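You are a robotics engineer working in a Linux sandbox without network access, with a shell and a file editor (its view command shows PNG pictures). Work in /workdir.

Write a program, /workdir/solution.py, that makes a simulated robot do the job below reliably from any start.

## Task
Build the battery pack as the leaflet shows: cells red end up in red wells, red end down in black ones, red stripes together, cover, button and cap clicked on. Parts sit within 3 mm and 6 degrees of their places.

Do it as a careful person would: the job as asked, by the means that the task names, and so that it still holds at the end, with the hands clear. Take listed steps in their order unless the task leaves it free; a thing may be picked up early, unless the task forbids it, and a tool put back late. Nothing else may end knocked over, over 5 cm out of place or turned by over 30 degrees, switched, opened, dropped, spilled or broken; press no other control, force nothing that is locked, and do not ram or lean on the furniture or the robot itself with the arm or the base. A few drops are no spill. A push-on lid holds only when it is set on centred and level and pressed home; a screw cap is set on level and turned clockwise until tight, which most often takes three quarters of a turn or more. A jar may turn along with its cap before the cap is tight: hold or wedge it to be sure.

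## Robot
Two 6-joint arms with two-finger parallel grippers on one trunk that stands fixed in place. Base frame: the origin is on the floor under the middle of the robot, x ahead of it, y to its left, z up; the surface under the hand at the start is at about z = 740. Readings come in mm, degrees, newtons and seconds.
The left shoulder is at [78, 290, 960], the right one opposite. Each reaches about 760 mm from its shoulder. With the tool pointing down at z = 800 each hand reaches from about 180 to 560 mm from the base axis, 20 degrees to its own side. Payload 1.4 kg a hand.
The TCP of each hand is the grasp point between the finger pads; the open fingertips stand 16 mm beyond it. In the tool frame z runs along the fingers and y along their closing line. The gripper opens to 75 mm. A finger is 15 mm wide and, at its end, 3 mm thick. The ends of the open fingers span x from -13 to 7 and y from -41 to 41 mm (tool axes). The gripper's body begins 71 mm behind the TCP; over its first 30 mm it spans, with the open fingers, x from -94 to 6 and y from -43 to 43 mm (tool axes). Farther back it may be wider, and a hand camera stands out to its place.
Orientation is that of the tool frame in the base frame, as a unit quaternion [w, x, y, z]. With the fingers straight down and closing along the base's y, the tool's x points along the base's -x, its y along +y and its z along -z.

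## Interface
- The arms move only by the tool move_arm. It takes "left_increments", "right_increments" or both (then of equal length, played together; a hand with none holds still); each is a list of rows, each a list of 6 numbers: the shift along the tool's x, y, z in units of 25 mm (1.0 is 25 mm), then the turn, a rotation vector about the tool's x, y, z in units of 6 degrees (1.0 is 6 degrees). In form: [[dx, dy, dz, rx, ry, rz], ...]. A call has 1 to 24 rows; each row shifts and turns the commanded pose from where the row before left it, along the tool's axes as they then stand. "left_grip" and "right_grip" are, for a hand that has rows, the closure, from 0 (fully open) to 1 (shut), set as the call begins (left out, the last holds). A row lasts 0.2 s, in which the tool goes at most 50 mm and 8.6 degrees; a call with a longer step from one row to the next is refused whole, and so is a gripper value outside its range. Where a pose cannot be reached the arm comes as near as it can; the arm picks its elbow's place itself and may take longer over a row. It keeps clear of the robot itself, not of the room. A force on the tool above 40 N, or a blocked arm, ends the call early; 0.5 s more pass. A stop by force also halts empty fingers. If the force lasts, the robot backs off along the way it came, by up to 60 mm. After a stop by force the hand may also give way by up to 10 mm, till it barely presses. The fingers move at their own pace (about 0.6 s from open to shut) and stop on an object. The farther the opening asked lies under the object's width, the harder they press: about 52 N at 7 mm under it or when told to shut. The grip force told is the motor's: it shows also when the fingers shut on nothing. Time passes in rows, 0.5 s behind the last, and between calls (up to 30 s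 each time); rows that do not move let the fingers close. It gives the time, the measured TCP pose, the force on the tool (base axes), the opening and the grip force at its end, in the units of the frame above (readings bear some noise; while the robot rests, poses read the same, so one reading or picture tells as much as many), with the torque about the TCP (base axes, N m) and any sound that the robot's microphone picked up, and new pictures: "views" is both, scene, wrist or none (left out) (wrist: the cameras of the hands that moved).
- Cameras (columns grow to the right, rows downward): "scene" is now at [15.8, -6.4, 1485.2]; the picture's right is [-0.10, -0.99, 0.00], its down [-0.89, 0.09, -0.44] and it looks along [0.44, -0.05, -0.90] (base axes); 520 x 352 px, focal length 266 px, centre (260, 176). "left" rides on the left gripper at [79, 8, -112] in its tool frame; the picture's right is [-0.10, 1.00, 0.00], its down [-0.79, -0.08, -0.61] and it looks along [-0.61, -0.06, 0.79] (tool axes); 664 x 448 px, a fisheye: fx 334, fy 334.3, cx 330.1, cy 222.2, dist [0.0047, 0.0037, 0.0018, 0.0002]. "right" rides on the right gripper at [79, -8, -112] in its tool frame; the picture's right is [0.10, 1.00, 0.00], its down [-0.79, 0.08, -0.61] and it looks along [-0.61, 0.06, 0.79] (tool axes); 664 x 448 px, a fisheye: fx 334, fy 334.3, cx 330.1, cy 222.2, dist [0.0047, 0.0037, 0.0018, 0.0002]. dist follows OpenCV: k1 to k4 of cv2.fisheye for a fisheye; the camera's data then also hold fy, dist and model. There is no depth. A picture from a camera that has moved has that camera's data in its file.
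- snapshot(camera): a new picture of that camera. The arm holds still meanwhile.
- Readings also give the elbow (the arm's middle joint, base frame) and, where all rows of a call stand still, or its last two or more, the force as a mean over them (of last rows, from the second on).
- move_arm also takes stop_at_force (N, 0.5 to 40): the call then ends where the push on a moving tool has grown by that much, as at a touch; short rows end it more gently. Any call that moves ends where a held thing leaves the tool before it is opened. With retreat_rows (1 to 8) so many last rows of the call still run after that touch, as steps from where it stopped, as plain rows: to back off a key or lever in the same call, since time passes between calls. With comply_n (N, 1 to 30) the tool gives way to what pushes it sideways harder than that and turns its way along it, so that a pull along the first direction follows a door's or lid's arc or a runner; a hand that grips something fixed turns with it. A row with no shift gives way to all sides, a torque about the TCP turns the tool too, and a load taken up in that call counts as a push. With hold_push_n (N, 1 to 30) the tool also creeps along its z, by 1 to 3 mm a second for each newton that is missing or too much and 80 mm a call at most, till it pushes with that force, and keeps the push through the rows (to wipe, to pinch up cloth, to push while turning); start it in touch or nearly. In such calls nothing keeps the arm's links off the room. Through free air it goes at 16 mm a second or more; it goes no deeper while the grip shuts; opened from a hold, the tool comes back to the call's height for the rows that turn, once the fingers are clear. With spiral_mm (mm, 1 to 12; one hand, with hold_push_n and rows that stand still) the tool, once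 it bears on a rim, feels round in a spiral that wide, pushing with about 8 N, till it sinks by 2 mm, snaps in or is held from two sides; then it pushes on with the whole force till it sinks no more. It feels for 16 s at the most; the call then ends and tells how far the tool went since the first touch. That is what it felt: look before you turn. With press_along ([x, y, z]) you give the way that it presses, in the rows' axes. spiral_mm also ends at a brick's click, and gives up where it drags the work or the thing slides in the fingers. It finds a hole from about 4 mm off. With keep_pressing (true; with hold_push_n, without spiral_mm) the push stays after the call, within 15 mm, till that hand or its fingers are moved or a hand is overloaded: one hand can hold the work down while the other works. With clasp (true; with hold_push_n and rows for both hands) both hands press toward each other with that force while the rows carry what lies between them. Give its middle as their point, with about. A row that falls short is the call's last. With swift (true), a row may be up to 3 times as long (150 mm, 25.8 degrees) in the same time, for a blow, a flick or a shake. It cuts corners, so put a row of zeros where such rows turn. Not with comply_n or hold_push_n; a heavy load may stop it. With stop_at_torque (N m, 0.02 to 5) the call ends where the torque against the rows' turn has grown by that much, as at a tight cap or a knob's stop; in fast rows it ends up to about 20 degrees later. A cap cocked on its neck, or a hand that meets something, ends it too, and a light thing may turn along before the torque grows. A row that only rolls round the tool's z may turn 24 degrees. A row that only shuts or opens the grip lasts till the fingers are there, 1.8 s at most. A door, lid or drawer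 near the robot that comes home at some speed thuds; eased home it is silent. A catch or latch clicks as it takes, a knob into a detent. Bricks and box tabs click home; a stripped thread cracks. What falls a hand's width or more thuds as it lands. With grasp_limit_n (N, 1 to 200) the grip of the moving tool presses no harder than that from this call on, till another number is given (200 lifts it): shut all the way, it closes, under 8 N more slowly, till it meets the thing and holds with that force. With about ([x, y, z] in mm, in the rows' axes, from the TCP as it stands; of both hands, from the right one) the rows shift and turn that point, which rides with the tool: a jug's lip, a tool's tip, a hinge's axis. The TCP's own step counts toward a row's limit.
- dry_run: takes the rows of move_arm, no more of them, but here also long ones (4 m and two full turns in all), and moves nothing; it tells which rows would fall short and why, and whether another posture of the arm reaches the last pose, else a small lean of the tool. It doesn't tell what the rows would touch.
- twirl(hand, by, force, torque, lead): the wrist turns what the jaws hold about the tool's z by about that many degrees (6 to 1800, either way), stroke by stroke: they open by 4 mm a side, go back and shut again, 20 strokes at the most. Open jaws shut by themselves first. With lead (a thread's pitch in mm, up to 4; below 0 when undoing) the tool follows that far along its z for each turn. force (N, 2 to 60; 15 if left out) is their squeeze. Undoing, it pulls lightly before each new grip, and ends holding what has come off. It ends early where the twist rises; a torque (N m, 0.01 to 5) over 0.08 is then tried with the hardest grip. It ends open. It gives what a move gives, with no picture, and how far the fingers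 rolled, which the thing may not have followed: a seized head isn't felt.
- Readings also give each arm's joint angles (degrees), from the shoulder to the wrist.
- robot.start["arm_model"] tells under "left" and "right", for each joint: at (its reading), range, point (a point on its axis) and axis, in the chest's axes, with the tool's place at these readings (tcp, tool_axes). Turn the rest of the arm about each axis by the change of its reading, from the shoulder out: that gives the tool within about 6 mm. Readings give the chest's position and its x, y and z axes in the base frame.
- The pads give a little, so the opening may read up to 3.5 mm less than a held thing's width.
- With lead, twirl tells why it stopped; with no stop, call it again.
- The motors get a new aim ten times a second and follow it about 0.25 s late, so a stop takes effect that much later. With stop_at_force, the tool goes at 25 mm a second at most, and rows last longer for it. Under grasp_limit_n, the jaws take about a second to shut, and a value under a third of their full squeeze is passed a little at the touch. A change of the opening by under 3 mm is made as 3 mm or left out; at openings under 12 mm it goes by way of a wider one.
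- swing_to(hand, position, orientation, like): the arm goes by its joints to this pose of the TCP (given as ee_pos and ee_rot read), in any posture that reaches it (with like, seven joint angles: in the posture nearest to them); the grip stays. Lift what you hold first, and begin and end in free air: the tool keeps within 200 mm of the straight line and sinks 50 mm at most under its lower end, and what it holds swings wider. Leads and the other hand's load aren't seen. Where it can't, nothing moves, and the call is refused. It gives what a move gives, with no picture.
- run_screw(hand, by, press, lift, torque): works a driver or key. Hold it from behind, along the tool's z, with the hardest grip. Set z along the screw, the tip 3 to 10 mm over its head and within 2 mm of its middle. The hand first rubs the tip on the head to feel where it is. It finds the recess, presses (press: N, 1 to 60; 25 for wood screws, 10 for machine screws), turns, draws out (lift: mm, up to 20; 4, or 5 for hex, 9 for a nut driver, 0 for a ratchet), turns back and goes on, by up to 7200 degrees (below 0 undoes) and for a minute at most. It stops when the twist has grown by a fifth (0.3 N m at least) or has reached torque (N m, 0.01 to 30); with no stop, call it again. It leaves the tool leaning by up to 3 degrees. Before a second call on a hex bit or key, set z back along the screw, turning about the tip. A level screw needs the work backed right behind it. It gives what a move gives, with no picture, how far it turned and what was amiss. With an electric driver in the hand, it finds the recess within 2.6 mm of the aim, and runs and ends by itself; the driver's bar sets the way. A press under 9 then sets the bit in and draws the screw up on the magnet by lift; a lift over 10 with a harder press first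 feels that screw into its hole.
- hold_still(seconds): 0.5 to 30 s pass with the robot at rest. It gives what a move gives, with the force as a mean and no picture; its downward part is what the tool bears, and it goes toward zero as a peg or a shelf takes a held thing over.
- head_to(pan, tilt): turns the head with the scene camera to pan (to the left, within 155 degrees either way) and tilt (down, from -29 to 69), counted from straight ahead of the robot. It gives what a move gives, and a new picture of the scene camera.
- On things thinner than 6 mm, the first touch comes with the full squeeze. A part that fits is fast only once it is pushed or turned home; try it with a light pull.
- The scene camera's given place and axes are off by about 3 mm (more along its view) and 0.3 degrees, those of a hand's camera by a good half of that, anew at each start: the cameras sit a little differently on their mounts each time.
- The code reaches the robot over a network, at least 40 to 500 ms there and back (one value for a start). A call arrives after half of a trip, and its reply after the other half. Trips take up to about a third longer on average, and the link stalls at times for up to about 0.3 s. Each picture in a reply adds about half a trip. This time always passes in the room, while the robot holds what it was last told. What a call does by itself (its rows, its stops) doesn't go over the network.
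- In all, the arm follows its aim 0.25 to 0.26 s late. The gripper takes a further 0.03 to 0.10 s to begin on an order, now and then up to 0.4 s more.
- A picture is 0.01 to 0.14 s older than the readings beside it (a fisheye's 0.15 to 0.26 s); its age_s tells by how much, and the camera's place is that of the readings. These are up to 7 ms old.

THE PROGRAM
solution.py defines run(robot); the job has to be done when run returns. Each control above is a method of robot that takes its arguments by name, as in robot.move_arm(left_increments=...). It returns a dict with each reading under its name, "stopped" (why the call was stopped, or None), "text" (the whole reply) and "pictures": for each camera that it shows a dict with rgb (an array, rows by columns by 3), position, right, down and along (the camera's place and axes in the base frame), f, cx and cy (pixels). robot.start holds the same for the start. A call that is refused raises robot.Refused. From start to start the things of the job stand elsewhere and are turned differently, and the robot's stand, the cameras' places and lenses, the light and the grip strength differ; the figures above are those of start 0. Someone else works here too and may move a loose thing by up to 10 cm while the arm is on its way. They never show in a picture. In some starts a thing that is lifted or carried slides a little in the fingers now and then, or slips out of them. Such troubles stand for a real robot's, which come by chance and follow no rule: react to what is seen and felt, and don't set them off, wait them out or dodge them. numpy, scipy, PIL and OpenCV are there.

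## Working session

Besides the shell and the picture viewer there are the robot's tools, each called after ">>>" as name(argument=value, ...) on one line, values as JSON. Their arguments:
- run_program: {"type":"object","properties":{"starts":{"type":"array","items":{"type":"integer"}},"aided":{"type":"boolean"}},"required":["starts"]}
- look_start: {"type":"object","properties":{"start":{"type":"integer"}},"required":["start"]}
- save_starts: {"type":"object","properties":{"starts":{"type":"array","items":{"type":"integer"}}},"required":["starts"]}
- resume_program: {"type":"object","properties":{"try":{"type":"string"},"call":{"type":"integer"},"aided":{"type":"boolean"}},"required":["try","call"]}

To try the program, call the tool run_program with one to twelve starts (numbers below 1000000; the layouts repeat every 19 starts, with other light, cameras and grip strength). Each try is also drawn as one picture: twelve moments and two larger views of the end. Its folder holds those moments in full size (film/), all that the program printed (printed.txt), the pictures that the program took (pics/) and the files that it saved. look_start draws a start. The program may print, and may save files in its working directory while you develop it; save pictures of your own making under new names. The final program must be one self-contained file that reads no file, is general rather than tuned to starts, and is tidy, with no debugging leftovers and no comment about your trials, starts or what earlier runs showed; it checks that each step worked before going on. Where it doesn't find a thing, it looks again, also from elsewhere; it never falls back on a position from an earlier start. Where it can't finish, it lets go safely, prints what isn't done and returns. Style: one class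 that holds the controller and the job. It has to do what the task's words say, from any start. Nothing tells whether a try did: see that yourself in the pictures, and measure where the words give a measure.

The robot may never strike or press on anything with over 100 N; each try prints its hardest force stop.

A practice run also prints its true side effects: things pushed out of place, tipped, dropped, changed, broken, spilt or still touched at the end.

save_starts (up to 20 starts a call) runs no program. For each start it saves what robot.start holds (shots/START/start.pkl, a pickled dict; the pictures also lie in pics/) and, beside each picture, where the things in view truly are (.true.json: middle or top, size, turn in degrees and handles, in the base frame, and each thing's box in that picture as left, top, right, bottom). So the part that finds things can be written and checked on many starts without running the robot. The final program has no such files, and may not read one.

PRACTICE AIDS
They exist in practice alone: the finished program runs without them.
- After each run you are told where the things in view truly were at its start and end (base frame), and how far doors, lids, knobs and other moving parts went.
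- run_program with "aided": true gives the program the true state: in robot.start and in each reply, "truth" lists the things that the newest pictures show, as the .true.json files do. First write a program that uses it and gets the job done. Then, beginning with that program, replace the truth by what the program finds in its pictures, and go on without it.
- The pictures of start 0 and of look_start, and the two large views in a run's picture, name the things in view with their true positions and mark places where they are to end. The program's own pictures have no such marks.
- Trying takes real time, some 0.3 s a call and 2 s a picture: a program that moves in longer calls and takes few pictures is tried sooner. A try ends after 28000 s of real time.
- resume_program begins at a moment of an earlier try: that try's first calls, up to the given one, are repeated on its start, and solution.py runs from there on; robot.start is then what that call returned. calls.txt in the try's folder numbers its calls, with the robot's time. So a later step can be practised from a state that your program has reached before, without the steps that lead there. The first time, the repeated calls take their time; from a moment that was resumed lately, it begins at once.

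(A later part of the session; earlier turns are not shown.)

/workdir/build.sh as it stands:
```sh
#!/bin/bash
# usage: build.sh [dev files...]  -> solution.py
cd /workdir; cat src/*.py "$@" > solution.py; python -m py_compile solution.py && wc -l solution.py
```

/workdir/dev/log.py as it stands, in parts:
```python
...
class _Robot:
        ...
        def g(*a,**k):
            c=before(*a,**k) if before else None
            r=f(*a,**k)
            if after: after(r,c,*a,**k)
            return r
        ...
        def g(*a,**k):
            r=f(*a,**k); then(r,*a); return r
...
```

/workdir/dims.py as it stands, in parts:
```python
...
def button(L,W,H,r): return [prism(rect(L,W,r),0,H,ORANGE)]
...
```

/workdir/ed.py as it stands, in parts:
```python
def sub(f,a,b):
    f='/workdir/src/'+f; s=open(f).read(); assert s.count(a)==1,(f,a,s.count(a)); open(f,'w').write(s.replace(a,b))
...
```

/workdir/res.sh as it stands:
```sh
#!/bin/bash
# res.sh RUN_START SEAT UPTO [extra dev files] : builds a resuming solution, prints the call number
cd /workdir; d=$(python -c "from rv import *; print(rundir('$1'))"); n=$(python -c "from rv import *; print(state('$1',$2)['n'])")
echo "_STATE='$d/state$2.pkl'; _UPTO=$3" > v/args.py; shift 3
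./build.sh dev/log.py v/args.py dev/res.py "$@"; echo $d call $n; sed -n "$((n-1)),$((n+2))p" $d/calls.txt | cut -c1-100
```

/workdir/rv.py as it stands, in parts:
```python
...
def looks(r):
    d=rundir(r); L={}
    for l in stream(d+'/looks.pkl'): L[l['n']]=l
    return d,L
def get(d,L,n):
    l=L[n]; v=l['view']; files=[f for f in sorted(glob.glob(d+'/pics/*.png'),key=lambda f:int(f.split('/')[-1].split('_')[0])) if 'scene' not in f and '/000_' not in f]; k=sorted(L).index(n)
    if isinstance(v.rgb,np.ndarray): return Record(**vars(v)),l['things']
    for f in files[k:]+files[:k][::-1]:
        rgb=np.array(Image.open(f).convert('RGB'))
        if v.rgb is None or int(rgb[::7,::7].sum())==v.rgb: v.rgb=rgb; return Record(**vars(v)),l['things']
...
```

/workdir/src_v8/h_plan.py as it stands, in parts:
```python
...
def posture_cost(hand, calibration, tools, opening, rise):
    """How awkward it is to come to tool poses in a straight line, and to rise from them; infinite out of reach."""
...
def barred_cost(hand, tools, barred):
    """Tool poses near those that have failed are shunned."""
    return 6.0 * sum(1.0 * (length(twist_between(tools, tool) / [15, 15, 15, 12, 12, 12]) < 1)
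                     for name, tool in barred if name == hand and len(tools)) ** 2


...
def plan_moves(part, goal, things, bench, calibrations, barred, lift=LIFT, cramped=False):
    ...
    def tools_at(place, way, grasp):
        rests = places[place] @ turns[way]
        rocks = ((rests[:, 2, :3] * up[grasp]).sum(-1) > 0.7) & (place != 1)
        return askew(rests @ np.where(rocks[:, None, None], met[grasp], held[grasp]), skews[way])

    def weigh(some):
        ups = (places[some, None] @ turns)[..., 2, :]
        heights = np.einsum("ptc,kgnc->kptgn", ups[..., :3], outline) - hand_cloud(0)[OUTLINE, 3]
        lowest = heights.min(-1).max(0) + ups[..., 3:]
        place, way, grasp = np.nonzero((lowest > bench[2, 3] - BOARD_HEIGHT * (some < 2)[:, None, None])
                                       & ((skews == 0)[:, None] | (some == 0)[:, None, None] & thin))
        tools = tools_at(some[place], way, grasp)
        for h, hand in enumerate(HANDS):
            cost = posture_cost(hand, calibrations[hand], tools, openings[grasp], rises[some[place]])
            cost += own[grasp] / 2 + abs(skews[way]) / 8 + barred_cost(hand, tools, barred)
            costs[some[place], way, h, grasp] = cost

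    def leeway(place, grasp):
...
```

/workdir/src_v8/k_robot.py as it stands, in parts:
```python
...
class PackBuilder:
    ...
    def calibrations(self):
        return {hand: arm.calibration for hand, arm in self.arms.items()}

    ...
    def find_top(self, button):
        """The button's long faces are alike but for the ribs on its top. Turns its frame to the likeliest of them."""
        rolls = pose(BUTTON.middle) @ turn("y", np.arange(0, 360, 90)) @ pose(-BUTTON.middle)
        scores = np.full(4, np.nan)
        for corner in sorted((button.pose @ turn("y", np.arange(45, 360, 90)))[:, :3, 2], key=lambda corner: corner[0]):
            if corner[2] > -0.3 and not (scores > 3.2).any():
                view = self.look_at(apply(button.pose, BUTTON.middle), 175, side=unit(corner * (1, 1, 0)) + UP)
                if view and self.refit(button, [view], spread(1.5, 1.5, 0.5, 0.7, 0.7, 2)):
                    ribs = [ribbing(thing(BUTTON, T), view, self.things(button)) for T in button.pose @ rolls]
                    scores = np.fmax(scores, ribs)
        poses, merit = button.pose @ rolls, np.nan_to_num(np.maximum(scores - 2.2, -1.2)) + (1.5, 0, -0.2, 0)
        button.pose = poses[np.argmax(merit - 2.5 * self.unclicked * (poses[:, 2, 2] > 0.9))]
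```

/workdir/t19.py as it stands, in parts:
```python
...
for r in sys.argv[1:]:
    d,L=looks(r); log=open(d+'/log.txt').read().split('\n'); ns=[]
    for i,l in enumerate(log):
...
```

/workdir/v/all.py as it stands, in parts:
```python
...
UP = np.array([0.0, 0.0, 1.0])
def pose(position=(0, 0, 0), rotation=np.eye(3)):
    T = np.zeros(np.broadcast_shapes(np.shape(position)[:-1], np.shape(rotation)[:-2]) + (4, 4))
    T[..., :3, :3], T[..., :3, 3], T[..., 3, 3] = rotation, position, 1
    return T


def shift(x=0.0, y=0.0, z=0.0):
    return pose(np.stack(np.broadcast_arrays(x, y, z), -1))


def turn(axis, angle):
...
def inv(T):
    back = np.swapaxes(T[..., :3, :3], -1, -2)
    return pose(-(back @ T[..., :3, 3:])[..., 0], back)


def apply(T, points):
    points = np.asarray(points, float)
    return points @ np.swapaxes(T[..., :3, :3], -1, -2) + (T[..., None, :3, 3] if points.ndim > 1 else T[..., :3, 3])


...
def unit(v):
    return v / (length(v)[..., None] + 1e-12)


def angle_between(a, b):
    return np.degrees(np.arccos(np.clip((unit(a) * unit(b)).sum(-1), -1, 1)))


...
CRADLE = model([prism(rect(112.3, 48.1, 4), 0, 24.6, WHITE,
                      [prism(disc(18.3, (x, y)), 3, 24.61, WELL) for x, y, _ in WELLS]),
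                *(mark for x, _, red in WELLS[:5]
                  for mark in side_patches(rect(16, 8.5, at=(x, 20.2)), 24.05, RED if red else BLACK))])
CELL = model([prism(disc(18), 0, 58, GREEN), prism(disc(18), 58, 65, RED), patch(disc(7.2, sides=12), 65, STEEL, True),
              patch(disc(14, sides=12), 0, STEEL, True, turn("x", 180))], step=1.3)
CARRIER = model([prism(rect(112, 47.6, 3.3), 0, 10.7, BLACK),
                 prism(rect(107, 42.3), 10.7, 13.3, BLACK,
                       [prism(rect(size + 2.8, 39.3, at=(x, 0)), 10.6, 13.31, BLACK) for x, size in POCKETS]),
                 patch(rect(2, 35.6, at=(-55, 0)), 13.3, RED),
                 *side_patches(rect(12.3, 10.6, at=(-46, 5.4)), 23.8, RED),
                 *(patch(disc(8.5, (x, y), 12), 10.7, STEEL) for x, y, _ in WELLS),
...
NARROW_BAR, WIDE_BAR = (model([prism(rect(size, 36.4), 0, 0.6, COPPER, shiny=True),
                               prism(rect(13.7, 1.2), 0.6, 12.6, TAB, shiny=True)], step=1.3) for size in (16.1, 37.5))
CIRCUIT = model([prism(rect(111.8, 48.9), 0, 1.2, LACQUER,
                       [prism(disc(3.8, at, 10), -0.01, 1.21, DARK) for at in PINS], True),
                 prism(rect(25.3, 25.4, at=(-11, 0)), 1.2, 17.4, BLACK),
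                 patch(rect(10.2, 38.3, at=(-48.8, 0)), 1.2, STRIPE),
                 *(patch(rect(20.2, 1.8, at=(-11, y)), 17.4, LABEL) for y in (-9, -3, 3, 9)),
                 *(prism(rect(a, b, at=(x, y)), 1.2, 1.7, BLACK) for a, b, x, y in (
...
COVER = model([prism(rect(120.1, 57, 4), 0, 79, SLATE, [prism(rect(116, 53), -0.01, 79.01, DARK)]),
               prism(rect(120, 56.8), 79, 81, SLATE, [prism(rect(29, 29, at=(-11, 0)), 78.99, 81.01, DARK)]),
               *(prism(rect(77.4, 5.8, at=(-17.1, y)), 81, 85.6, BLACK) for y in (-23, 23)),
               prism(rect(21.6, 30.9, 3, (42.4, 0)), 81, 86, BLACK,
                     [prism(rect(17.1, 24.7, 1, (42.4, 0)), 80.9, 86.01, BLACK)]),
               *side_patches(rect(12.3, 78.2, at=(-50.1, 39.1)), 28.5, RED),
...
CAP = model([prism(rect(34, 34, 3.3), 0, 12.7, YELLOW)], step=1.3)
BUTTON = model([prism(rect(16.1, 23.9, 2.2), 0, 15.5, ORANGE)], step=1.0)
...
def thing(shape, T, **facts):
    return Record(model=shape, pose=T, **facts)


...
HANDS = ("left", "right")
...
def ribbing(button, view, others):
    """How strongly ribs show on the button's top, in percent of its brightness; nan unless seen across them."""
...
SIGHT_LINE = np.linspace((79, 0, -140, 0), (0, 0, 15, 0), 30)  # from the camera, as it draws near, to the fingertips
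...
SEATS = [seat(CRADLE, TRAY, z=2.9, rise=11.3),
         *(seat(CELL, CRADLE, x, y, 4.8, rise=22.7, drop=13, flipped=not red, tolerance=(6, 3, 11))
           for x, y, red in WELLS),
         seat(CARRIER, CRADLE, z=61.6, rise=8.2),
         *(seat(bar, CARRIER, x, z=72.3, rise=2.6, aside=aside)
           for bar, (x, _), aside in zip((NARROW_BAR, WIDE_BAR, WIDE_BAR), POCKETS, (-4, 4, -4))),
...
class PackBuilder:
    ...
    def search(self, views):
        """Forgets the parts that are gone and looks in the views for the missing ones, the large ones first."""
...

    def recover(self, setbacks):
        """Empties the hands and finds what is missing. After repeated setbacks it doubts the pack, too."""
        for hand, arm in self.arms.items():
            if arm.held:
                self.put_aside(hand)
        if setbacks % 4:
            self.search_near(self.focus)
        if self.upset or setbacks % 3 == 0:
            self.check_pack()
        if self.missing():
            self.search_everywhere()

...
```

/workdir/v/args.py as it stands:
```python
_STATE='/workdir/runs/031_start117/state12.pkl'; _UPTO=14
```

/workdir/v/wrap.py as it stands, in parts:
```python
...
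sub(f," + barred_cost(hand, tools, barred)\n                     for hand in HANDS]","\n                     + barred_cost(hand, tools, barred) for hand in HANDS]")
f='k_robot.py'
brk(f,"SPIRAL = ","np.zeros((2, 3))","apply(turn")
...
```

```bash
cd /workdir && cat > t20.py <<'EOF'
from rv import *
import re
rolls = pose(BUTTON.middle) @ turn("y", np.arange(0, 360, 90)) @ pose(-BUTTON.middle)
rows=[]
for d in sorted(glob.glob('runs/02[69]_*')+glob.glob('runs/031_*')+glob.glob('runs/035_*')):
    r=d.split('/')[1].replace('_start','_'); txt=open(d+'/log.txt').read()
    if '== seat 17' not in txt: continue
    part=txt.split('== seat 17')[1].split('TOP')[0]
    ns=[int(l.split()[0]) for l in part.split('\n') if 'refit BUTTON' in l and 'NOT' not in l]
    _,L=looks(r); out=[]
    for n in ns:
        v,things=get(d,L,n); b=things[-1]; o=things[:-1]
        T=b.pose@rolls; k=np.argmax(T[:,2,2]); T=T[k]@rolls
        tw=unit(apply(inv(T[0]@shift(z=15.5)),v.pose[:3,3]))
        out.append('%s tw%s'%(np.array([ribbing(thing(BUTTON,X),v,o) for X in T]),tw[[0,2]]))
    rows.append((int(r.split('_')[1])%19,r,out))
for l,r,o in sorted(rows): print(l,r,re.sub(r' +',' ',' | '.join(o)).replace('nan','-'))
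EOF
python t20.py
```

```text
0 029_95 [5.1 - - 1.4] tw[-0.7 0.7]
0 031_114 [5.3 - - 0.4] tw[-0.7 0.7]
1 026_58 [- 0.1 - -] tw[0.5 0.9] | [- - - -] tw[-0.2 0.9]
1 031_115 [- - - 0.5] tw[-0.5 0.9] | [- - - -] tw[0.2 0.9]
1 035_134 [- 0.8 - -] tw[0.4 0.9] | [- - - -] tw[-0.1 1. ]
2 026_59 [3.9 - - 0.2] tw[-0.7 0.7]
2 029_97 [3.5 - - 0.1] tw[-0.7 0.7]
2 035_135 [3.4 0.2 - -] tw[0.7 0.7]
3 026_60 [- - - -] tw[-0.5 0.9] | [5.3 - - -] tw[0.7 0.4]
3 031_117 [- - - -] tw[-0.5 0.9] | [10.3 - - -] tw[0.7 0.4]
3 035_136 [- - - -] tw[0.5 0.9] | [- - - -] tw[-0.1 1. ]
4 029_99 [ 4. - - -] tw[-0.9 0.4]
4 035_137 [11.3 0.5 - -] tw[0.8 0.5]
5 026_62 [- - - 0.5] tw[-0.5 0.5] | [0.2 0.4 - -] tw[0.7 0.5]
5 031_119 [- - - 0.2] tw[-0.5 0.5] | [0.2 0.2 - -] tw[0.7 0.5]
5 035_138 [- - - 1.6] tw[-0.5 0.9] | [0.3 0.7 - -] tw[0.7 0.5]
6 026_63 [9.3 0.2 - -] tw[0.8 0.6]
6 031_120 [6.2 - - 0.5] tw[-0.7 0.7]
7 029_102 [3.1 - - 0.3] tw[-0.7 0.7] | [7.5 0.5 - -] tw[0.6 0.8]
7 035_140 [5.7 - - 0.2] tw[-0.7 0.7]
8 026_65 [2.2 - - 0. ] tw[-0.7 0.7] | [- - - -] tw[0.3 0.9]
8 031_122 
9 026_66 [5.5 0.6 - -] tw[0.7 0.7]
9 029_104 [7.3 0.9 - -] tw[0.7 0.7]
9 035_142 [4.7 0.3 - -] tw[0.7 0.7]
10 029_105 [- 0.6 - -] tw[0.5 0.9] | [- - - 0.4] tw[-0.5 0.8]
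10 035_143 [- 0.4 - -] tw[0.5 0.9] | [7.9 - - 1. ] tw[-0.6 0.7]
11 026_68 [5.2 - - 0.4] tw[-0.7 0.7]
11 031_125 [4.7 0.2 - -] tw[0.7 0.7]
12 029_107 [8.4 0.7 - -] tw[0.7 0.7]
12 035_145 [6.7 0.7 - -] tw[0.7 0.7]
13 026_70 [3.8 0.5 - -] tw[0.7 0.7]
13 031_127 [3.1 - - 0.2] tw[-0.7 0.7] | [9.1 0.5 - -] tw[0.8 0.7]
13 035_146 [8.1 - - 0.6] tw[-0.7 0.7]
14 029_109 [8.4 - - 0.4] tw[-0.7 0.7]
14 031_128 [6.7 0.3 - -] tw[0.7 0.7]
15 026_72 [2. 0.2 - -] tw[0.7 0.7] | [9.3 - - 0.5] tw[-0.6 0.8]
15 031_129 [7.2 - - 0.2] tw[-0.7 0.7]
16 029_111 [5.5 0.3 - -] tw[0.7 0.7]
16 035_149 [11.2 - - 0.3] tw[-0.7 0.7]
17 029_112 [11. - - 0.3] tw[-0.7 0.7]
17 031_131 [8.5 - - 0.5] tw[-0.7 0.7]
18 026_75 [11.9 0.5 - -] tw[0.7 0.7]
18 029_113 [8. 0.3 - -] tw[0.7 0.7]
18 035_151 [4.5 - - 0.7] tw[-0.7 0.7]
```

```bash
cd /workdir && grep -n "SIGHT_LINE" src/*.py && cat > t21.py <<'EOF'
from rv import *
import re, collections
by={m.name:m for m in (CRADLE,CELL,CARRIER,NARROW_BAR,WIDE_BAR,CIRCUIT,COVER,BUTTON,CAP)}
st=collections.defaultdict(list)
for d in sorted(glob.glob('runs/02[679]_*')+glob.glob('runs/031_*')+glob.glob('runs/035_*')):
    txt=open(d+'/log.txt').read()
    for blk in txt.split(' TAKE ')[1:]:
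        m=re.match(r'(.*?) (left|right) grasp (\d+)',blk); i=re.search(r'INSERT (\d+)',blk)
        if not i: continue
        s=SEATS[int(i.group(1))]; g=by[m.group(1)].grasps[int(m.group(3))]
        sight=(s.place@g.held)[:3,:3]@unit(np.array([-79,0,112+10.]))
        a=angle_between(sight,-UP)
        bad=re.search(r'SETBACK (.*)',blk); bad=bad and ('go in' in bad.group(1) or 'sit' in bad.group(1))
        st[m.group(1).replace('narrow ','').replace('wide ',''),int(round(a/15)*15)].append((blk.count('lower False'),bool(bad)))
for k in sorted(st): v=np.array(st[k]); print(k,len(v),'mean fails %.2f max %d'%(v[:,0].mean(),v[:,0].max()),'setbacks',v[:,1].sum())
EOF
python t21.py
```

```text
src/g_paths.py:21:SIGHT_LINE = np.linspace((79, 0, -140, 0), (0, 0, 15, 0), 30)  # from the camera, as it draws near, to the fingertips
src/h_plan.py:220:    blind = clearance(tools, SIGHT_LINE, [t for t in things if t.model is TRUNK], 14) < 0
('bus bar', 0) 10 mean fails 1.40 max 9 setbacks 2
('bus bar', 15) 16 mean fails 1.06 max 8 setbacks 2
('bus bar', 30) 28 mean fails 1.21 max 8 setbacks 2
('bus bar', 45) 78 mean fails 0.97 max 8 setbacks 6
('bus bar', 60) 50 mean fails 1.94 max 9 setbacks 6
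('bus bar', 75) 16 mean fails 1.44 max 7 setbacks 0
('button', 0) 4 mean fails 0.25 max 1 setbacks 0
('button', 15) 1 mean fails 1.00 max 1 setbacks 0
('button', 30) 3 mean fails 0.33 max 1 setbacks 0
('button', 45) 28 mean fails 0.39 max 1 setbacks 0
('button', 60) 16 mean fails 0.50 max 2 setbacks 0
('button', 75) 10 mean fails 1.10 max 3 setbacks 0
('button', 90) 4 mean fails 5.00 max 10 setbacks 2
('cap', 0) 3 mean fails 0.00 max 0 setbacks 0
('cap', 30) 6 mean fails 0.00 max 0 setbacks 0
('cap', 45) 26 mean fails 0.04 max 1 setbacks 0
('cap', 60) 20 mean fails 0.05 max 1 setbacks 0
('cap', 75) 3 mean fails 0.00 max 0 setbacks 0
('cell', 15) 10 mean fails 0.50 max 1 setbacks 2
('cell', 30) 113 mean fails 0.43 max 1 setbacks 0
('cell', 45) 399 mean fails 0.14 max 2 setbacks 0
('cell', 60) 83 mean fails 0.02 max 1 setbacks 0
('cell', 75) 14 mean fails 0.07 max 1 setbacks 0
('cell', 90) 11 mean fails 0.09 max 1 setbacks 3
('circuit board', 30) 25 mean fails 0.00 max 0 setbacks 0
('circuit board', 45) 36 mean fails 0.11 max 2 setbacks 0
('circuit board', 60) 4 mean fails 0.25 max 1 setbacks 0
('contact carrier', 15) 5 mean fails 0.00 max 0 setbacks 0
('contact carrier', 30) 26 mean fails 0.00 max 0 setbacks 0
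('contact carrier', 45) 19 mean fails 0.05 max 1 setbacks 2
('contact carrier', 60) 12 mean fails 0.08 max 1 setbacks 0
('cover', 0) 8 mean fails 0.12 max 1 setbacks 0
('cover', 15) 2 mean fails 0.00 max 0 setbacks 0
('cover', 30) 17 mean fails 0.12 max 2 setbacks 0
('cover', 45) 24 mean fails 0.04 max 1 setbacks 0
('cover', 60) 4 mean fails 0.00 max 0 setbacks 0
('cover', 90) 4 mean fails 0.25 max 1 setbacks 0
('cradle', 15) 1 mean fails 8.00 max 8 setbacks 1
('cradle', 30) 20 mean fails 0.40 max 8 setbacks 1
('cradle', 45) 34 mean fails 0.00 max 0 setbacks 0
('cradle', 60) 12 mean fails 0.00 max 0 setbacks 0
```

```bash
cd /workdir && cat pt.py; (./par.sh pt.py $(seq 0 18) > v/pt_before.txt 2>&1); python - <<'EOF'
from ed import *
sub('k_robot.py','''        poses, merit = button.pose @ rolls, np.nan_to_num(np.maximum(scores - 2.2, -1.2)) + (1.5, 0, -0.2, 0)
        button.pose = poses[np.argmax(merit - 2.5 * self.unclicked * (poses[:, 2, 2] > 0.9))]
''','''        faintest = 0 if self.tries[len(self.pack) - 1] < 4 else 1  # if they never show, the light may be too flat
        poses, merit = button.pose @ rolls, np.nan_to_num(np.maximum(scores, faintest) - 2.2) + (1.3, 0, -0.2, 0)
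        button.pose = poses[np.argmax(merit - 2.5 * self.unclicked * (poses[:, 2, 2] > 0.7))]
''')
sub('h_plan.py','''        tools = tools_at(some[place], way, grasp)
        for h, hand in enumerate(HANDS):
            cost = posture_cost(hand, calibrations[hand], tools, openings[grasp], rises[some[place]])
            cost += own[grasp] / 2 + abs(skews[way]) / 8 + barred_cost(hand, tools, barred)
''','''        tools = tools_at(some[place], way, grasp)
        seen_edge_on = (some[place] == 1) & (angle_between(tools[:, :3, :3] @ SIGHT_LINE[0, :3], UP) > 78)
        for h, hand in enumerate(HANDS):
            cost = posture_cost(hand, calibrations[hand], tools, openings[grasp], rises[some[place]])
            cost += own[grasp] / 2 + abs(skews[way]) / 8 + 5 * seen_edge_on + barred_cost(hand, tools, barred)
''')
EOF
awk 'length>120' src/*.py; ./build.sh; cat par.sh; head -5 v/pt_before.txt | cut -c1-250
```

```text
from fv import *
if __name__=='__main__':
  for s in map(int,sys.argv[1:]):
    D=survey_data(s); loose=found(s); b=D['bench']; fur=furn(D)+[thing(FIXTURES,b),thing(TRUNK,np.eye(4))]; pack=[]; cal={h:D['arms'][h][0] for h in HANDS}; out=[]; t0=time.time(); tm=0
    for st in SEATS:
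        T=b@st.place; c=[t for t in loose if t.model is st.part]
        part=min(c,key=lambda t:angle_between(t.pose[:3,2],T[:3,2])//45*1000+length(t.pose[:3,3]-T[:3,3]))
        t1=time.time(); loose.remove(part)
        plan=plan_moves(part,Record(pose=shift(z=st.drop)@T,rise=st.rise-st.drop),fur+pack+loose,b,cal,[]); tm=max(tm,time.time()-t1)
        pack.append(thing(st.part,T))
        def d(m):
            a,z=(angle_between(stages(m.grasp,P)[0][:3,2],-UP) for P in (m.taken,m.left))
            return m.hand[0]+('%.0f'%z if abs(a-z)<5 else '%.0f>%.0f'%(a,z))+('w%.0f'%m.grasp.width if st.part in (COVER,CRADLE,CARRIER) and m.grasp.width not in (48,47.6,57) else '')+('s%d'%m.skew if m.skew else '')
        out.append((st.part.name[:3]+':' if st.part is not CELL else '')+('NONE' if plan is None else '+'.join(map(d,plan))+('(%.0f)'%plan[0].cost if plan[0].cost>7 else '')))
    print(s,'%.0fs max %.1f'%(time.time()-t0,tm),' '.join(out),flush=True)
2147 solution.py
#!/bin/bash
# par.sh script args... : splits the args over two processes
export OMP_NUM_THREADS=1 OPENBLAS_NUM_THREADS=1; s=$1; shift; a=("$@"); h=$(( (${#a[@]}+1)/2 ))
python $s ${a[@]:0:$h} > v/o1.txt 2>&1 & python $s ${a[@]:$h} > v/o2.txt 2>&1; wait; cat v/o1.txt v/o2.txt
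0 8s max 1.8 cra:l15 r0 r15 l15 r15 l15 r30 l15 l15 l15 l15 con:r0w5 nar:r0 wid:r15(7) wid:r0 cir:r0 cov:r0 but:r0 cap:r0
1 9s max 3.5 cra:l11>22w9(16) l15 l15 l15 l0 l0 l15 l15 l15 l15 l15 con:r0w5 nar:r15 wid:r15 wid:r15 cir:l15 cov:r25>65w34+r15(14) but:r15 cap:r15
2 15s max 3.5 cra:l15 l30 l30 l30 l15 l15 l15 l15 l15 l15 l15 con:l30w5+l15(18) nar:r15+l15(17) wid:r30s-16+l15(19) wid:r45(16) cir:l15 cov:r73>50w2+l60>30(22) but:r45 cap:r15+l15(10)
3 7s max 2.2 cra:l15 r15 l15 l15 l15 l15 l15 l15 l15 l15 l15 con:r0w5(7) nar:r15(8) wid:r15 wid:r15 cir:r15 cov:r70>15w14+r15(12) but:r45(12) cap:r15
4 10s max 2.2 cra:r0 r15 r15 l15 l15 l15 l15 l15 l15 l15 l15 con:r0 nar:r0s-16(9) wid:r15s16(8) wid:r0 cir:r0 cov:r0 but:r30(8) cap:r0
```

```bash
cd /workdir && ./par.sh pt.py $(seq 0 18) > v/pt_after.txt 2>&1; python - <<'EOF'
for a,b in zip(open('/workdir/v/pt_before.txt'),open('/workdir/v/pt_after.txt')):
    a,b=a.split(),b.split(); print(a[0],[(x,y) for x,y in zip(a[4:],b[4:]) if x!=y])
EOF
python - <<'EOF'
exec(open('/workdir/solution.py').read())
for k in (41,35,16,87): print(k, angle_between(BUTTON.grasps[k].held[:3,:3]@SIGHT_LINE[0,:3],UP))
EOF
./res.sh 35_138 17 19
```

```text
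0 []
1 []
2 []
3 []
4 []
5 []
6 []
7 [('l37>55', 'l37>55(12)')]
8 []
9 [('cov:r64>30w14+l55(17)', 'cov:r64>30w14+l45(18)')]
10 []
11 [('l15+l35>55(23)', 'l15+r45(24)')]
12 []
13 []
14 []
15 []
16 []
17 []
18 [('l0+l35>55(23)', 'l0+l45(27)')]
41 89.4354163613932
35 64.43541636142021
16 59.43541636142669
87 84.43541636139824
2270 solution.py
/workdir/runs/035_start138 call 287
286 836.6 s move_arm
287 838.8 s move_arm
288 843.2 s move_arm
289 847.4 s move_arm
```

>>> resume_program(try="035_start138", call=287, aided=true)

```text
start 138: the program ran to its end; ended at 1028 s after 64 calls; force stops 0; side effects: none; picture: runs/036_start138/film.png
truly, at the start (base frame, mm): cell cradle middle [552.0, 181.0, 764.0], turned 119.0 degrees; lithium cell middle [384.0, 184.0, 784.0], turned -90.0 degrees; lithium cell middle [438.0, 184.0, 784.0], turned -90.0 degrees; lithium cell middle [384.0, 234.0, 784.0], turned -90.0 degrees; lithium cell middle [470.0, 231.0, 784.0], turned -98.0 degrees; lithium cell middle [335.0, 274.0, 784.0], turned 59.0 degrees; lithium cell middle [438.0, 284.0, 784.0], turned -90.0 degrees; lithium cell middle [384.0, 334.0, 784.0], turned -90.0 degrees; lithium cell middle [438.0, 334.0, 784.0], turned -90.0 degrees; lithium cell middle [360.0, 432.0, 784.0], turned 14.0 degrees; lithium cell middle [438.0, 384.0, 784.0], turned -90.0 degrees; contact carrier middle [486.0, -125.0, 767.0], turned 23.0 degrees; narrow bus bar middle [337.0, -352.0, 759.0], turned -115.0 degrees; wide bus bar middle [333.0, -236.0, 759.0], turned -88.0 degrees; wide bus bar middle [331.0, -294.0, 759.0], turned -52.0 degrees; circuit board middle [371.0, -121.0, 770.0], turned -90.0 degrees
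truly, at the end (base frame, mm): circuit board middle [486.0, 45.0, 847.0], turned -90.0 degrees; pack cover middle [486.0, 45.0, 811.0], turned -89.0 degrees; latch button middle [486.0, 3.0, 857.0], turned -89.0 degrees; terminal cap middle [486.0, 56.0, 855.0], turned 1.0 degrees
END with 19
```

```bash
cd /workdir && grep -E "SETB|TAKE|INSERT|sits|search|SET DOWN|== seat|TOP|ribs|SOUND|STOP|PRESS|lower" runs/036_start138/log.txt | cut -c1-125 | sed -E 's/pack \[.*//; s/  */ /g'
```

```text
287 839s == seat 17 button
289 847s ribs 2.2
291 854s ribs 0.5
291 854s ribs 0.4
291 854s TOP [-0.4 -0.9 0. ]
291 854s TAKE button right grasp 143 w 15.5 skew 0 seats False cost 23.0 [425.8 80.8 -3.2]
296 868s SET DOWN [ 296.1 -128.3 8.1] [1. 0. 0.]
302 884s ribs 0.4
302 884s ribs 0.1
304 892s ribs 0.1
304 892s ribs 0.1
304 892s TOP [ 0. -0. -1.]
304 892s TAKE button right grasp 111 w 23.9 skew 0 seats False cost 24.3 [ 305.5 -125. 15.3]
310 910s SET DOWN [ 295.2 -133.5 8.1] [-1. 0. 0.]
317 930s ribs 0.3
317 930s ribs 0.4
319 938s ribs 5.0
319 938s ribs 0.1
319 938s TOP [ 0.2 -1. -0. ]
319 938s TAKE button right grasp 0 w 23.9 skew 0 seats True cost 8.0 [ 295.4 -130.3 8.1]
327 957s INSERT 17
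331 971s lower False height 4.7 off [-0.2 -0.7]
333 979s lower True height 0.9 off [-0.1 0.2]
334 983s SOUND snap
337 987s == seat 18 cap
337 987s TAKE cap right grasp 2 w 34 skew 0 seats True cost 3.3 [307. -32.1 -0.1]
342 1000s INSERT 18
346 1014s lower True height 0.8 off [-0.4 0.2]
347 1018s SOUND snap
```

```bash
cd /workdir && cat src/e_arm.py src/g_paths.py
```

```text
# ---------------------------------------------------------------- the arms

HANDS = ("left", "right")
SIDE = {"left": 1, "right": -1}
JOINT_RANGE = np.array([[-148, 173], [-88, 118], [24, 175], [-88, 88], [2, 178], [-118, 118]], float)
STIFFNESS = np.array([80.0, 80, 80, 10, 10, 10])  # N m for each radian by which a joint trails its command
FRICTION = np.array([0.17, 0.42, 0.3, 0.3, 0.18, 0.22])  # degrees by which a moving joint trails
LINK_LOADS = ((1.3, (0, 0, 132)), (1.0, (-30, 0, 122)), (0.45, (0, 0, 37)), (0.35, (0, 0, 25)), (0.7, (9, 0, 76)))
SHOULDER, UPPER_ARM, FOREARM, WRIST, TOOL_OFFSET = (60, 300, 960), 264, (-60, 0, 245), 74, (44, 0, 166)
POINTING_DOWN = turn("y", 180)

# What a calibration holds: a twist of the shoulder, joint offsets, the sag of joints 2 to 5 for each N m,
# and a twist of the tool; with the values and the sigmas that are assumed before anything is measured.
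UNCALIBRATED = np.r_[0, 0, -4, 0, -1, 0, np.zeros(6), 0.1, 0.1, 0.5, 0.5, np.zeros(6)]
CALIBRATION_SIGMA = np.r_[10, 5, 5, 0.5, 0.8, 0.1, [1.6] * 6, 0.08, 0.08, 0.4, 0.4, [0.6] * 3, [0.15] * 3]


def joint_frames(hand, q):
    """The frames of the six joints and of the tool."""
    s, q = SIDE[hand], np.moveaxis(np.asarray(q, float), -1, 0)
    links = (pose(np.multiply(SHOULDER, (1, s, 1))) @ turn("z", -s * q[0]), shift(20) @ turn("y", q[1]),
             shift(z=UPPER_ARM) @ turn("y", q[2]), pose(FOREARM) @ turn("y", q[3]),
             shift(z=WRIST) @ turn("x", -s * (q[4] - 90)), turn("z", -s * q[5]), pose(TOOL_OFFSET))
    frames = [links[0]]
    for link in links[1:]:
        frames.append(frames[-1] @ link)
    return frames


def tool_at(hand, q):
    return joint_frames(hand, q)[-1]


def joints_for(hand, T):
    """The joint angles that put the tool at T; beyond the reach the elbow's angle falls out of its range."""
    s, R = SIDE[hand], T[..., :3, :3]
    w = T[..., :3, 3] - R @ TOOL_OFFSET - np.multiply(SHOULDER, (1, s, 1))
    swivel = heading(w)
    M = turn("z", -swivel)[..., :3, :3] @ R
    pitch = np.arctan2(M[..., 0, 2], M[..., 2, 2]) % (2 * np.pi)
    r, z = length(w[..., :2]) - 20 - WRIST * np.sin(pitch), w[..., 2] - WRIST * np.cos(pitch)
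    fore = np.hypot(FOREARM[0], FOREARM[2])
    bend = np.arccos(np.clip((r * r + z * z - UPPER_ARM ** 2 - fore ** 2) / (2 * UPPER_ARM * fore), -1, 1))
    lift = np.arctan2(r, z) - np.arctan2(fore * np.sin(bend), UPPER_ARM + fore * np.cos(bend))
    elbow = bend + np.arctan2(-FOREARM[0], FOREARM[2])
    return np.degrees(np.stack([np.radians(-s * swivel), lift, elbow, pitch - lift - elbow,
                                np.pi / 2 + s * np.arcsin(np.clip(M[..., 1, 2], -1, 1)),
                                -s * np.arctan2(M[..., 1, 0], M[..., 1, 1])], -1))


def range_left(q):
    return np.minimum(q - JOINT_RANGE[:, 0], JOINT_RANGE[:, 1] - q).min(-1)


def torques(hand, frames, point, force, joints=6):
    """What a force at a point asks of the first so many joints."""
    axes = zip((2, 1, 1, 1, 0, 2), (-SIDE[hand], 1, 1, 1, -SIDE[hand], -SIDE[hand]))
    return np.stack([(j < joints) * sign * (np.cross(point - F[..., :3, 3], force) * F[..., :3, axis]).sum(-1) / 1000
                     for j, (F, (axis, sign)) in enumerate(zip(frames, axes))], -1)


def joint_error(hand, calibration, true_q):
    frames = joint_frames(hand, true_q)
    load = sum(torques(hand, frames, apply(frames[j], centre), -9.81 * mass * UP, j + 1)
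               for j, (mass, centre) in enumerate(LINK_LOADS, 1))
    return calibration[6:12] + np.r_[0, calibration[12:16], 0] * load


def shoulder_error(hand, calibration):
    shoulder = pose(np.multiply(SHOULDER, (1, SIDE[hand], 1)))
    return moved(shoulder, calibration[:6]) @ inv(shoulder)


def true_tool(hand, calibration, q):
    """Where the tool truly is when the joints read q."""
    true_q = q + joint_error(hand, calibration, q + joint_error(hand, calibration, q))
    return shoulder_error(hand, calibration) @ tool_at(hand, true_q) @ moved(np.eye(4), calibration[16:])


def readings_for(hand, calibration, T):
    """What the joints read when the tool truly is at T."""
    true_q = joints_for(hand, inv(shoulder_error(hand, calibration)) @ T @ inv(moved(np.eye(4), calibration[16:])))
    return true_q - joint_error(hand, calibration, true_q)


def calibrate(hand, calibration, sightings, mount):
    """Fits a calibration to the camera poses that pictures gave. Returns it and its covariance."""
    prior = np.diag(CALIBRATION_SIGMA ** -2.0)
    q, seen, weight = (np.array([getattr(s, name) for s in sightings]) for name in ("q", "camera", "weight"))
    for _ in range(2):
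        here = true_tool(hand, calibration, q) @ mount
        J, miss = camera_motion(hand, calibration, q, mount), twist_between(here, seen)
        surprise = np.einsum("ni,nij,nj->n", miss, weight, miss)
        distrust = np.maximum(1, surprise / max(20, 3 * np.median(surprise)))
        weighted = np.swapaxes(J, 1, 2) @ weight / distrust[:, None, None]
        cov = np.linalg.inv(prior + (weighted @ J).sum(0))
        pull = np.einsum("nij,nj->i", weighted, miss) + prior @ (UNCALIBRATED - calibration)
        calibration = calibration + cov @ pull
    return calibration, cov


def camera_motion(hand, calibration, q, mount):
    """How the camera's pose changes with each number of the calibration."""
    here = true_tool(hand, calibration, q) @ mount
    return np.stack([twist_between(here, true_tool(hand, calibration + 0.01 * e, q) @ mount) / 0.01
                     for e in np.eye(len(calibration))], -1)


# ---------------------------------------------------------------- room to move

def finger_cloud():
    """Balls (x, y, z, radius) that cover the finger at +y when the jaws are shut."""
    sections, balls = np.array(FINGER_SECTIONS), []
    for z in (16, 12, 8, 3, -3, -11, -20, -30, -40, -50, -62):
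        front, back, thick = (np.interp(-z, -sections[:, 0], sections[:, k]) for k in (1, 2, 3))
        back = min(back, 2 - 0.98 * (16 - z))
        gap = 4 + (16 - z) / 10
        balls += [(x, y, z, (16 - z) / 30) for x in np.linspace(back, front, int((front - back) / gap) + 2)
                  for y in np.linspace(0, thick, int(thick / 12) + 2)]
    return np.array(balls)


FINGER_CLOUD = finger_cloud()
PALM_CLOUD = np.array([(x, y, z, 12) for x in np.linspace(-85, -2, 7) for y in np.linspace(-45, 45, 7)
                       for z in (-73, -92)]
                      + [(x, 0, -140, 18) for x in range(0, 81, 16)]
                      + [(86, y, -121, 32) for y in (-8, 8)]
                      + [(-44, 0, -125, 42), (-44, 0, -170, 48), (-44, 0, -230, 70)], float)
SIGHT_LINE = np.linspace((79, 0, -140, 0), (0, 0, 15, 0), 30)  # from the camera, as it draws near, to the fingertips
BODY_BALLS = [(88, 9, 0, -122, 28), (-43, 0, 0, -169, 45),  # the left hand: x, y, how y goes with the jaws, z, radius
              *((x, side * y, side * with_jaws, z, radius) for side in (-1, 1) for x, y, with_jaws, z, radius in (
                  (2, 1, 1, 9, 20), (-10, 0, 1, -18, 32), (-6, 12, 1, -53, 31), (-77, 7, 1, -63, 36),
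                  (-10, 25, 0, -74, 32), (-68, 17, 0, -79, 44)))]


def hand_cloud(opening):
    one = FINGER_CLOUD + (0, opening / 2, 0, 0)
    return np.vstack([one, one * (1, -1, 1, 1), PALM_CLOUD])


OUTLINE = ConvexHull(hand_cloud(40)[:, :3] + np.outer(hand_cloud(40)[:, 3], (0, 0, 1))).vertices


def part_cloud(shape, T):
    """Points on a part's edges, for a part that lies at T in the tool frame."""
    points = shape.points[~shape.hollow]
    points = points[np.unique(np.round(points / 7), axis=0, return_index=True)[1]]
    return np.c_[apply(T, points), np.zeros(len(points))]


def distance_to(points, things, most, filled=True):
    """How far points are from the nearest of the things, up to a limit; their hollows may count as filled."""
    gap, low, high = np.full(len(points), float(most)), points.min(0), points.max(0)
    for t in things:
        middle = apply(t.pose, t.model.middle)
        if length(middle - middle.clip(low, high)) > t.model.radius + most:
            continue
        local = apply(inv(t.pose), points)
        near = np.flatnonzero(((local > t.model.low - most) & (local < t.model.high + most)).all(1))
        for solid in t.model.solids if len(near) else ():
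            if not solid.painted:
                pieces = (solid,) if filled else (solid, *solid.holes)
                outside, *in_holes = ((local[near] @ s.normals.T - s.offsets).max(1) for s in pieces)
                gap[near] = np.minimum(gap[near], np.max([outside, *np.negative(in_holes)], 0))
    return gap


def clearance(tools, cloud, things, most=40):
    """The room that is left round a cloud of balls, for each of the tool poses."""
    points, gap = apply(tools, cloud[:, :3]), np.empty(np.shape(tools)[:-2] + (len(cloud),))
    for group in (cloud[:, 3] <= 12, cloud[:, 3] > 12):
        if group.any():
            some, limit = points[..., group, :], most + cloud[group, 3].max()
            gap[..., group] = distance_to(some.reshape(-1, 3), things, limit).reshape(some.shape[:-1])
    return np.minimum((gap - cloud[:, 3]).min(-1), most)


def body_room(hand, q, opening):
    """How far the hand is from where the robot would stop it short of its shelf or of the arm's foot."""
    tool, room = tool_at(hand, q), np.inf
    for x, y, with_jaws, z, radius in BODY_BALLS:
        aside = SIDE[hand] * np.asarray(y + with_jaws * opening / 2)
        ball = apply(tool, (x, 0, z)) + aside[..., None] * tool[..., :3, 1]
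        shelf = length(np.maximum(abs(ball) - (151, 422, 851), 0))
        foot = length(ball[..., :2] - (61, 300 * SIDE[hand])) - 48
        room = np.minimum(room, np.minimum(shelf, foot) - radius)
    return room


def travelled(tools):
    """The way covered along tool poses; a turn counts as the way of the hand's far corners."""
    twist = twist_between(tools[:-1], tools[1:])
    return np.r_[0, np.cumsum(np.maximum(length(twist[:, :3]), 5.0 * length(twist[:, 3:])) + 1e-6)]


def resampled(values, at, places):
    return np.stack([np.interp(places, at, column) for column in values.T], -1)


def raised(hand, calibration, q, height):
    """Joint angles along a lift: out from under the shelf, and in toward the shoulder where the reach ends."""
    T, way = true_tool(hand, calibration, q), [q]
    inward = unit((np.multiply(SHOULDER, (1, SIDE[hand], 1)) - T[:3, 3]) * (1, 1, 0))
    for up in np.linspace(0, height, int(np.ceil(height / 15)) + 1)[1:]:
        out = np.clip(220 - T[0, 3], 0, up) * (T[2, 3] < 860 and abs(T[1, 3]) < 480)
        options = readings_for(hand, calibration, pose((out, 0, up) + np.outer(np.arange(0, 160, 4), inward)) @ T)
        fine = np.flatnonzero(range_left(options) > min(2, range_left(q)) - 0.01)
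        way += [options[fine[0]]] if len(fine) else []
    return way


def swing(hand, first, last, opening):
    """Joint angles from first to last, with the arm reaching out on the way where the hand would meet the robot."""
    bulge = np.outer(np.sqrt(1 - np.linspace(-1, 1, 16) ** 2), (0, 1, -1, 0, 0, 0))
    ways = np.linspace(first, last, 16) + np.multiply.outer((0, 8, 16, 24, 32), bulge)
    room = np.where(range_left(ways[:, 1:-1]) > 0, body_room(hand, ways[:, 1:-1], opening), -np.inf)
    return ways[np.minimum(room - 15, 0).sum(1).argmax()]


def find_path(hand, calibration, start, goal, cloud, opening, things, lowest, margin=20):
    """Joint angles from start to goal, up, over and down again, as low as leaves room; with the room left."""
    def room_at(q):
        return np.minimum(clearance(true_tool(hand, calibration, q), cloud, things),
                          body_room(hand, q, opening) + margin - 8)

    ends = true_tool(hand, calibration, np.array([start, goal]))
    lows, at_ends = apply(ends, cloud[:, :3])[..., 2].min(1), room_at(np.array([start, goal]))
    lowest = np.clip(lowest, lows.min(), lows.min() + length(ends[1, :2, 3] - ends[0, :2, 3]) / 2)
    best = None
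    for level in lowest + np.r_[0, 20:260:25]:
        first, last = (raised(hand, calibration, q, max(0, level - low)) for q, low in zip((start, goal), lows))
        corners = np.array(first[:-1] + list(swing(hand, first[-1], last[-1], opening)) + last[-2::-1])
        way = travelled(true_tool(hand, calibration, corners))
        places = np.linspace(0, way[-1], int(way[-1] / 9) + 3)
        path = resampled(corners, way, places)
        room = room_at(path)
        risen, sinking = max(way[len(first) - 1] - 12, 0), min(way[-len(last)] + 12, way[-1])
        under_way = np.maximum([places - risen, sinking - places], 0)
        wanted = np.minimum(margin, (at_ends[:, None] - 1.5 + 0.4 * under_way).min(0))
        found = Record(joints=path, way=places, room=room, lack=(wanted - room).max())
        best = found if best is None or found.lack < best.lack - 1 else best
        if found.lack <= 0:
            break
    return best


def paced(path, fastest=40.0):
    """One set of joint angles for each row: slow at the ends and where room is scarce."""
    step = np.clip(1.2 * path.room, 9, fastest)
    step[[0, -1]] = 7
    step = np.sqrt((step ** 2 + 22 * abs(path.way[:, None] - path.way)).min(1))
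    rows = np.r_[0, np.cumsum(np.diff(path.way) * 2 / (step[1:] + step[:-1]))]
    return resampled(path.joints, rows, np.linspace(0, rows[-1], int(np.ceil(rows[-1])) + 1)[1:])


def viewpoints(hand, mount, point, distance):
    """Tool poses from which the hand's camera sees a point clear of the fingers, with their awkwardness."""
    yaw, lean = (a.ravel() for a in np.meshgrid(np.arange(-100, 101, 20), np.arange(-20, 51, 10)))
    outward = heading(point - np.multiply(SHOULDER, (1, SIDE[hand], 1)))
    seen_at = mount[:3, 3] + distance * np.array([-np.sin(np.radians(16)), 0, np.cos(np.radians(16))])
    tools = pose(point) @ turn("z", outward / 2 + yaw) @ turn("y", -lean) @ POINTING_DOWN @ pose(-seen_at)
    return tools, (yaw / 40) ** 2 + ((lean + 5) / 20) ** 2
```

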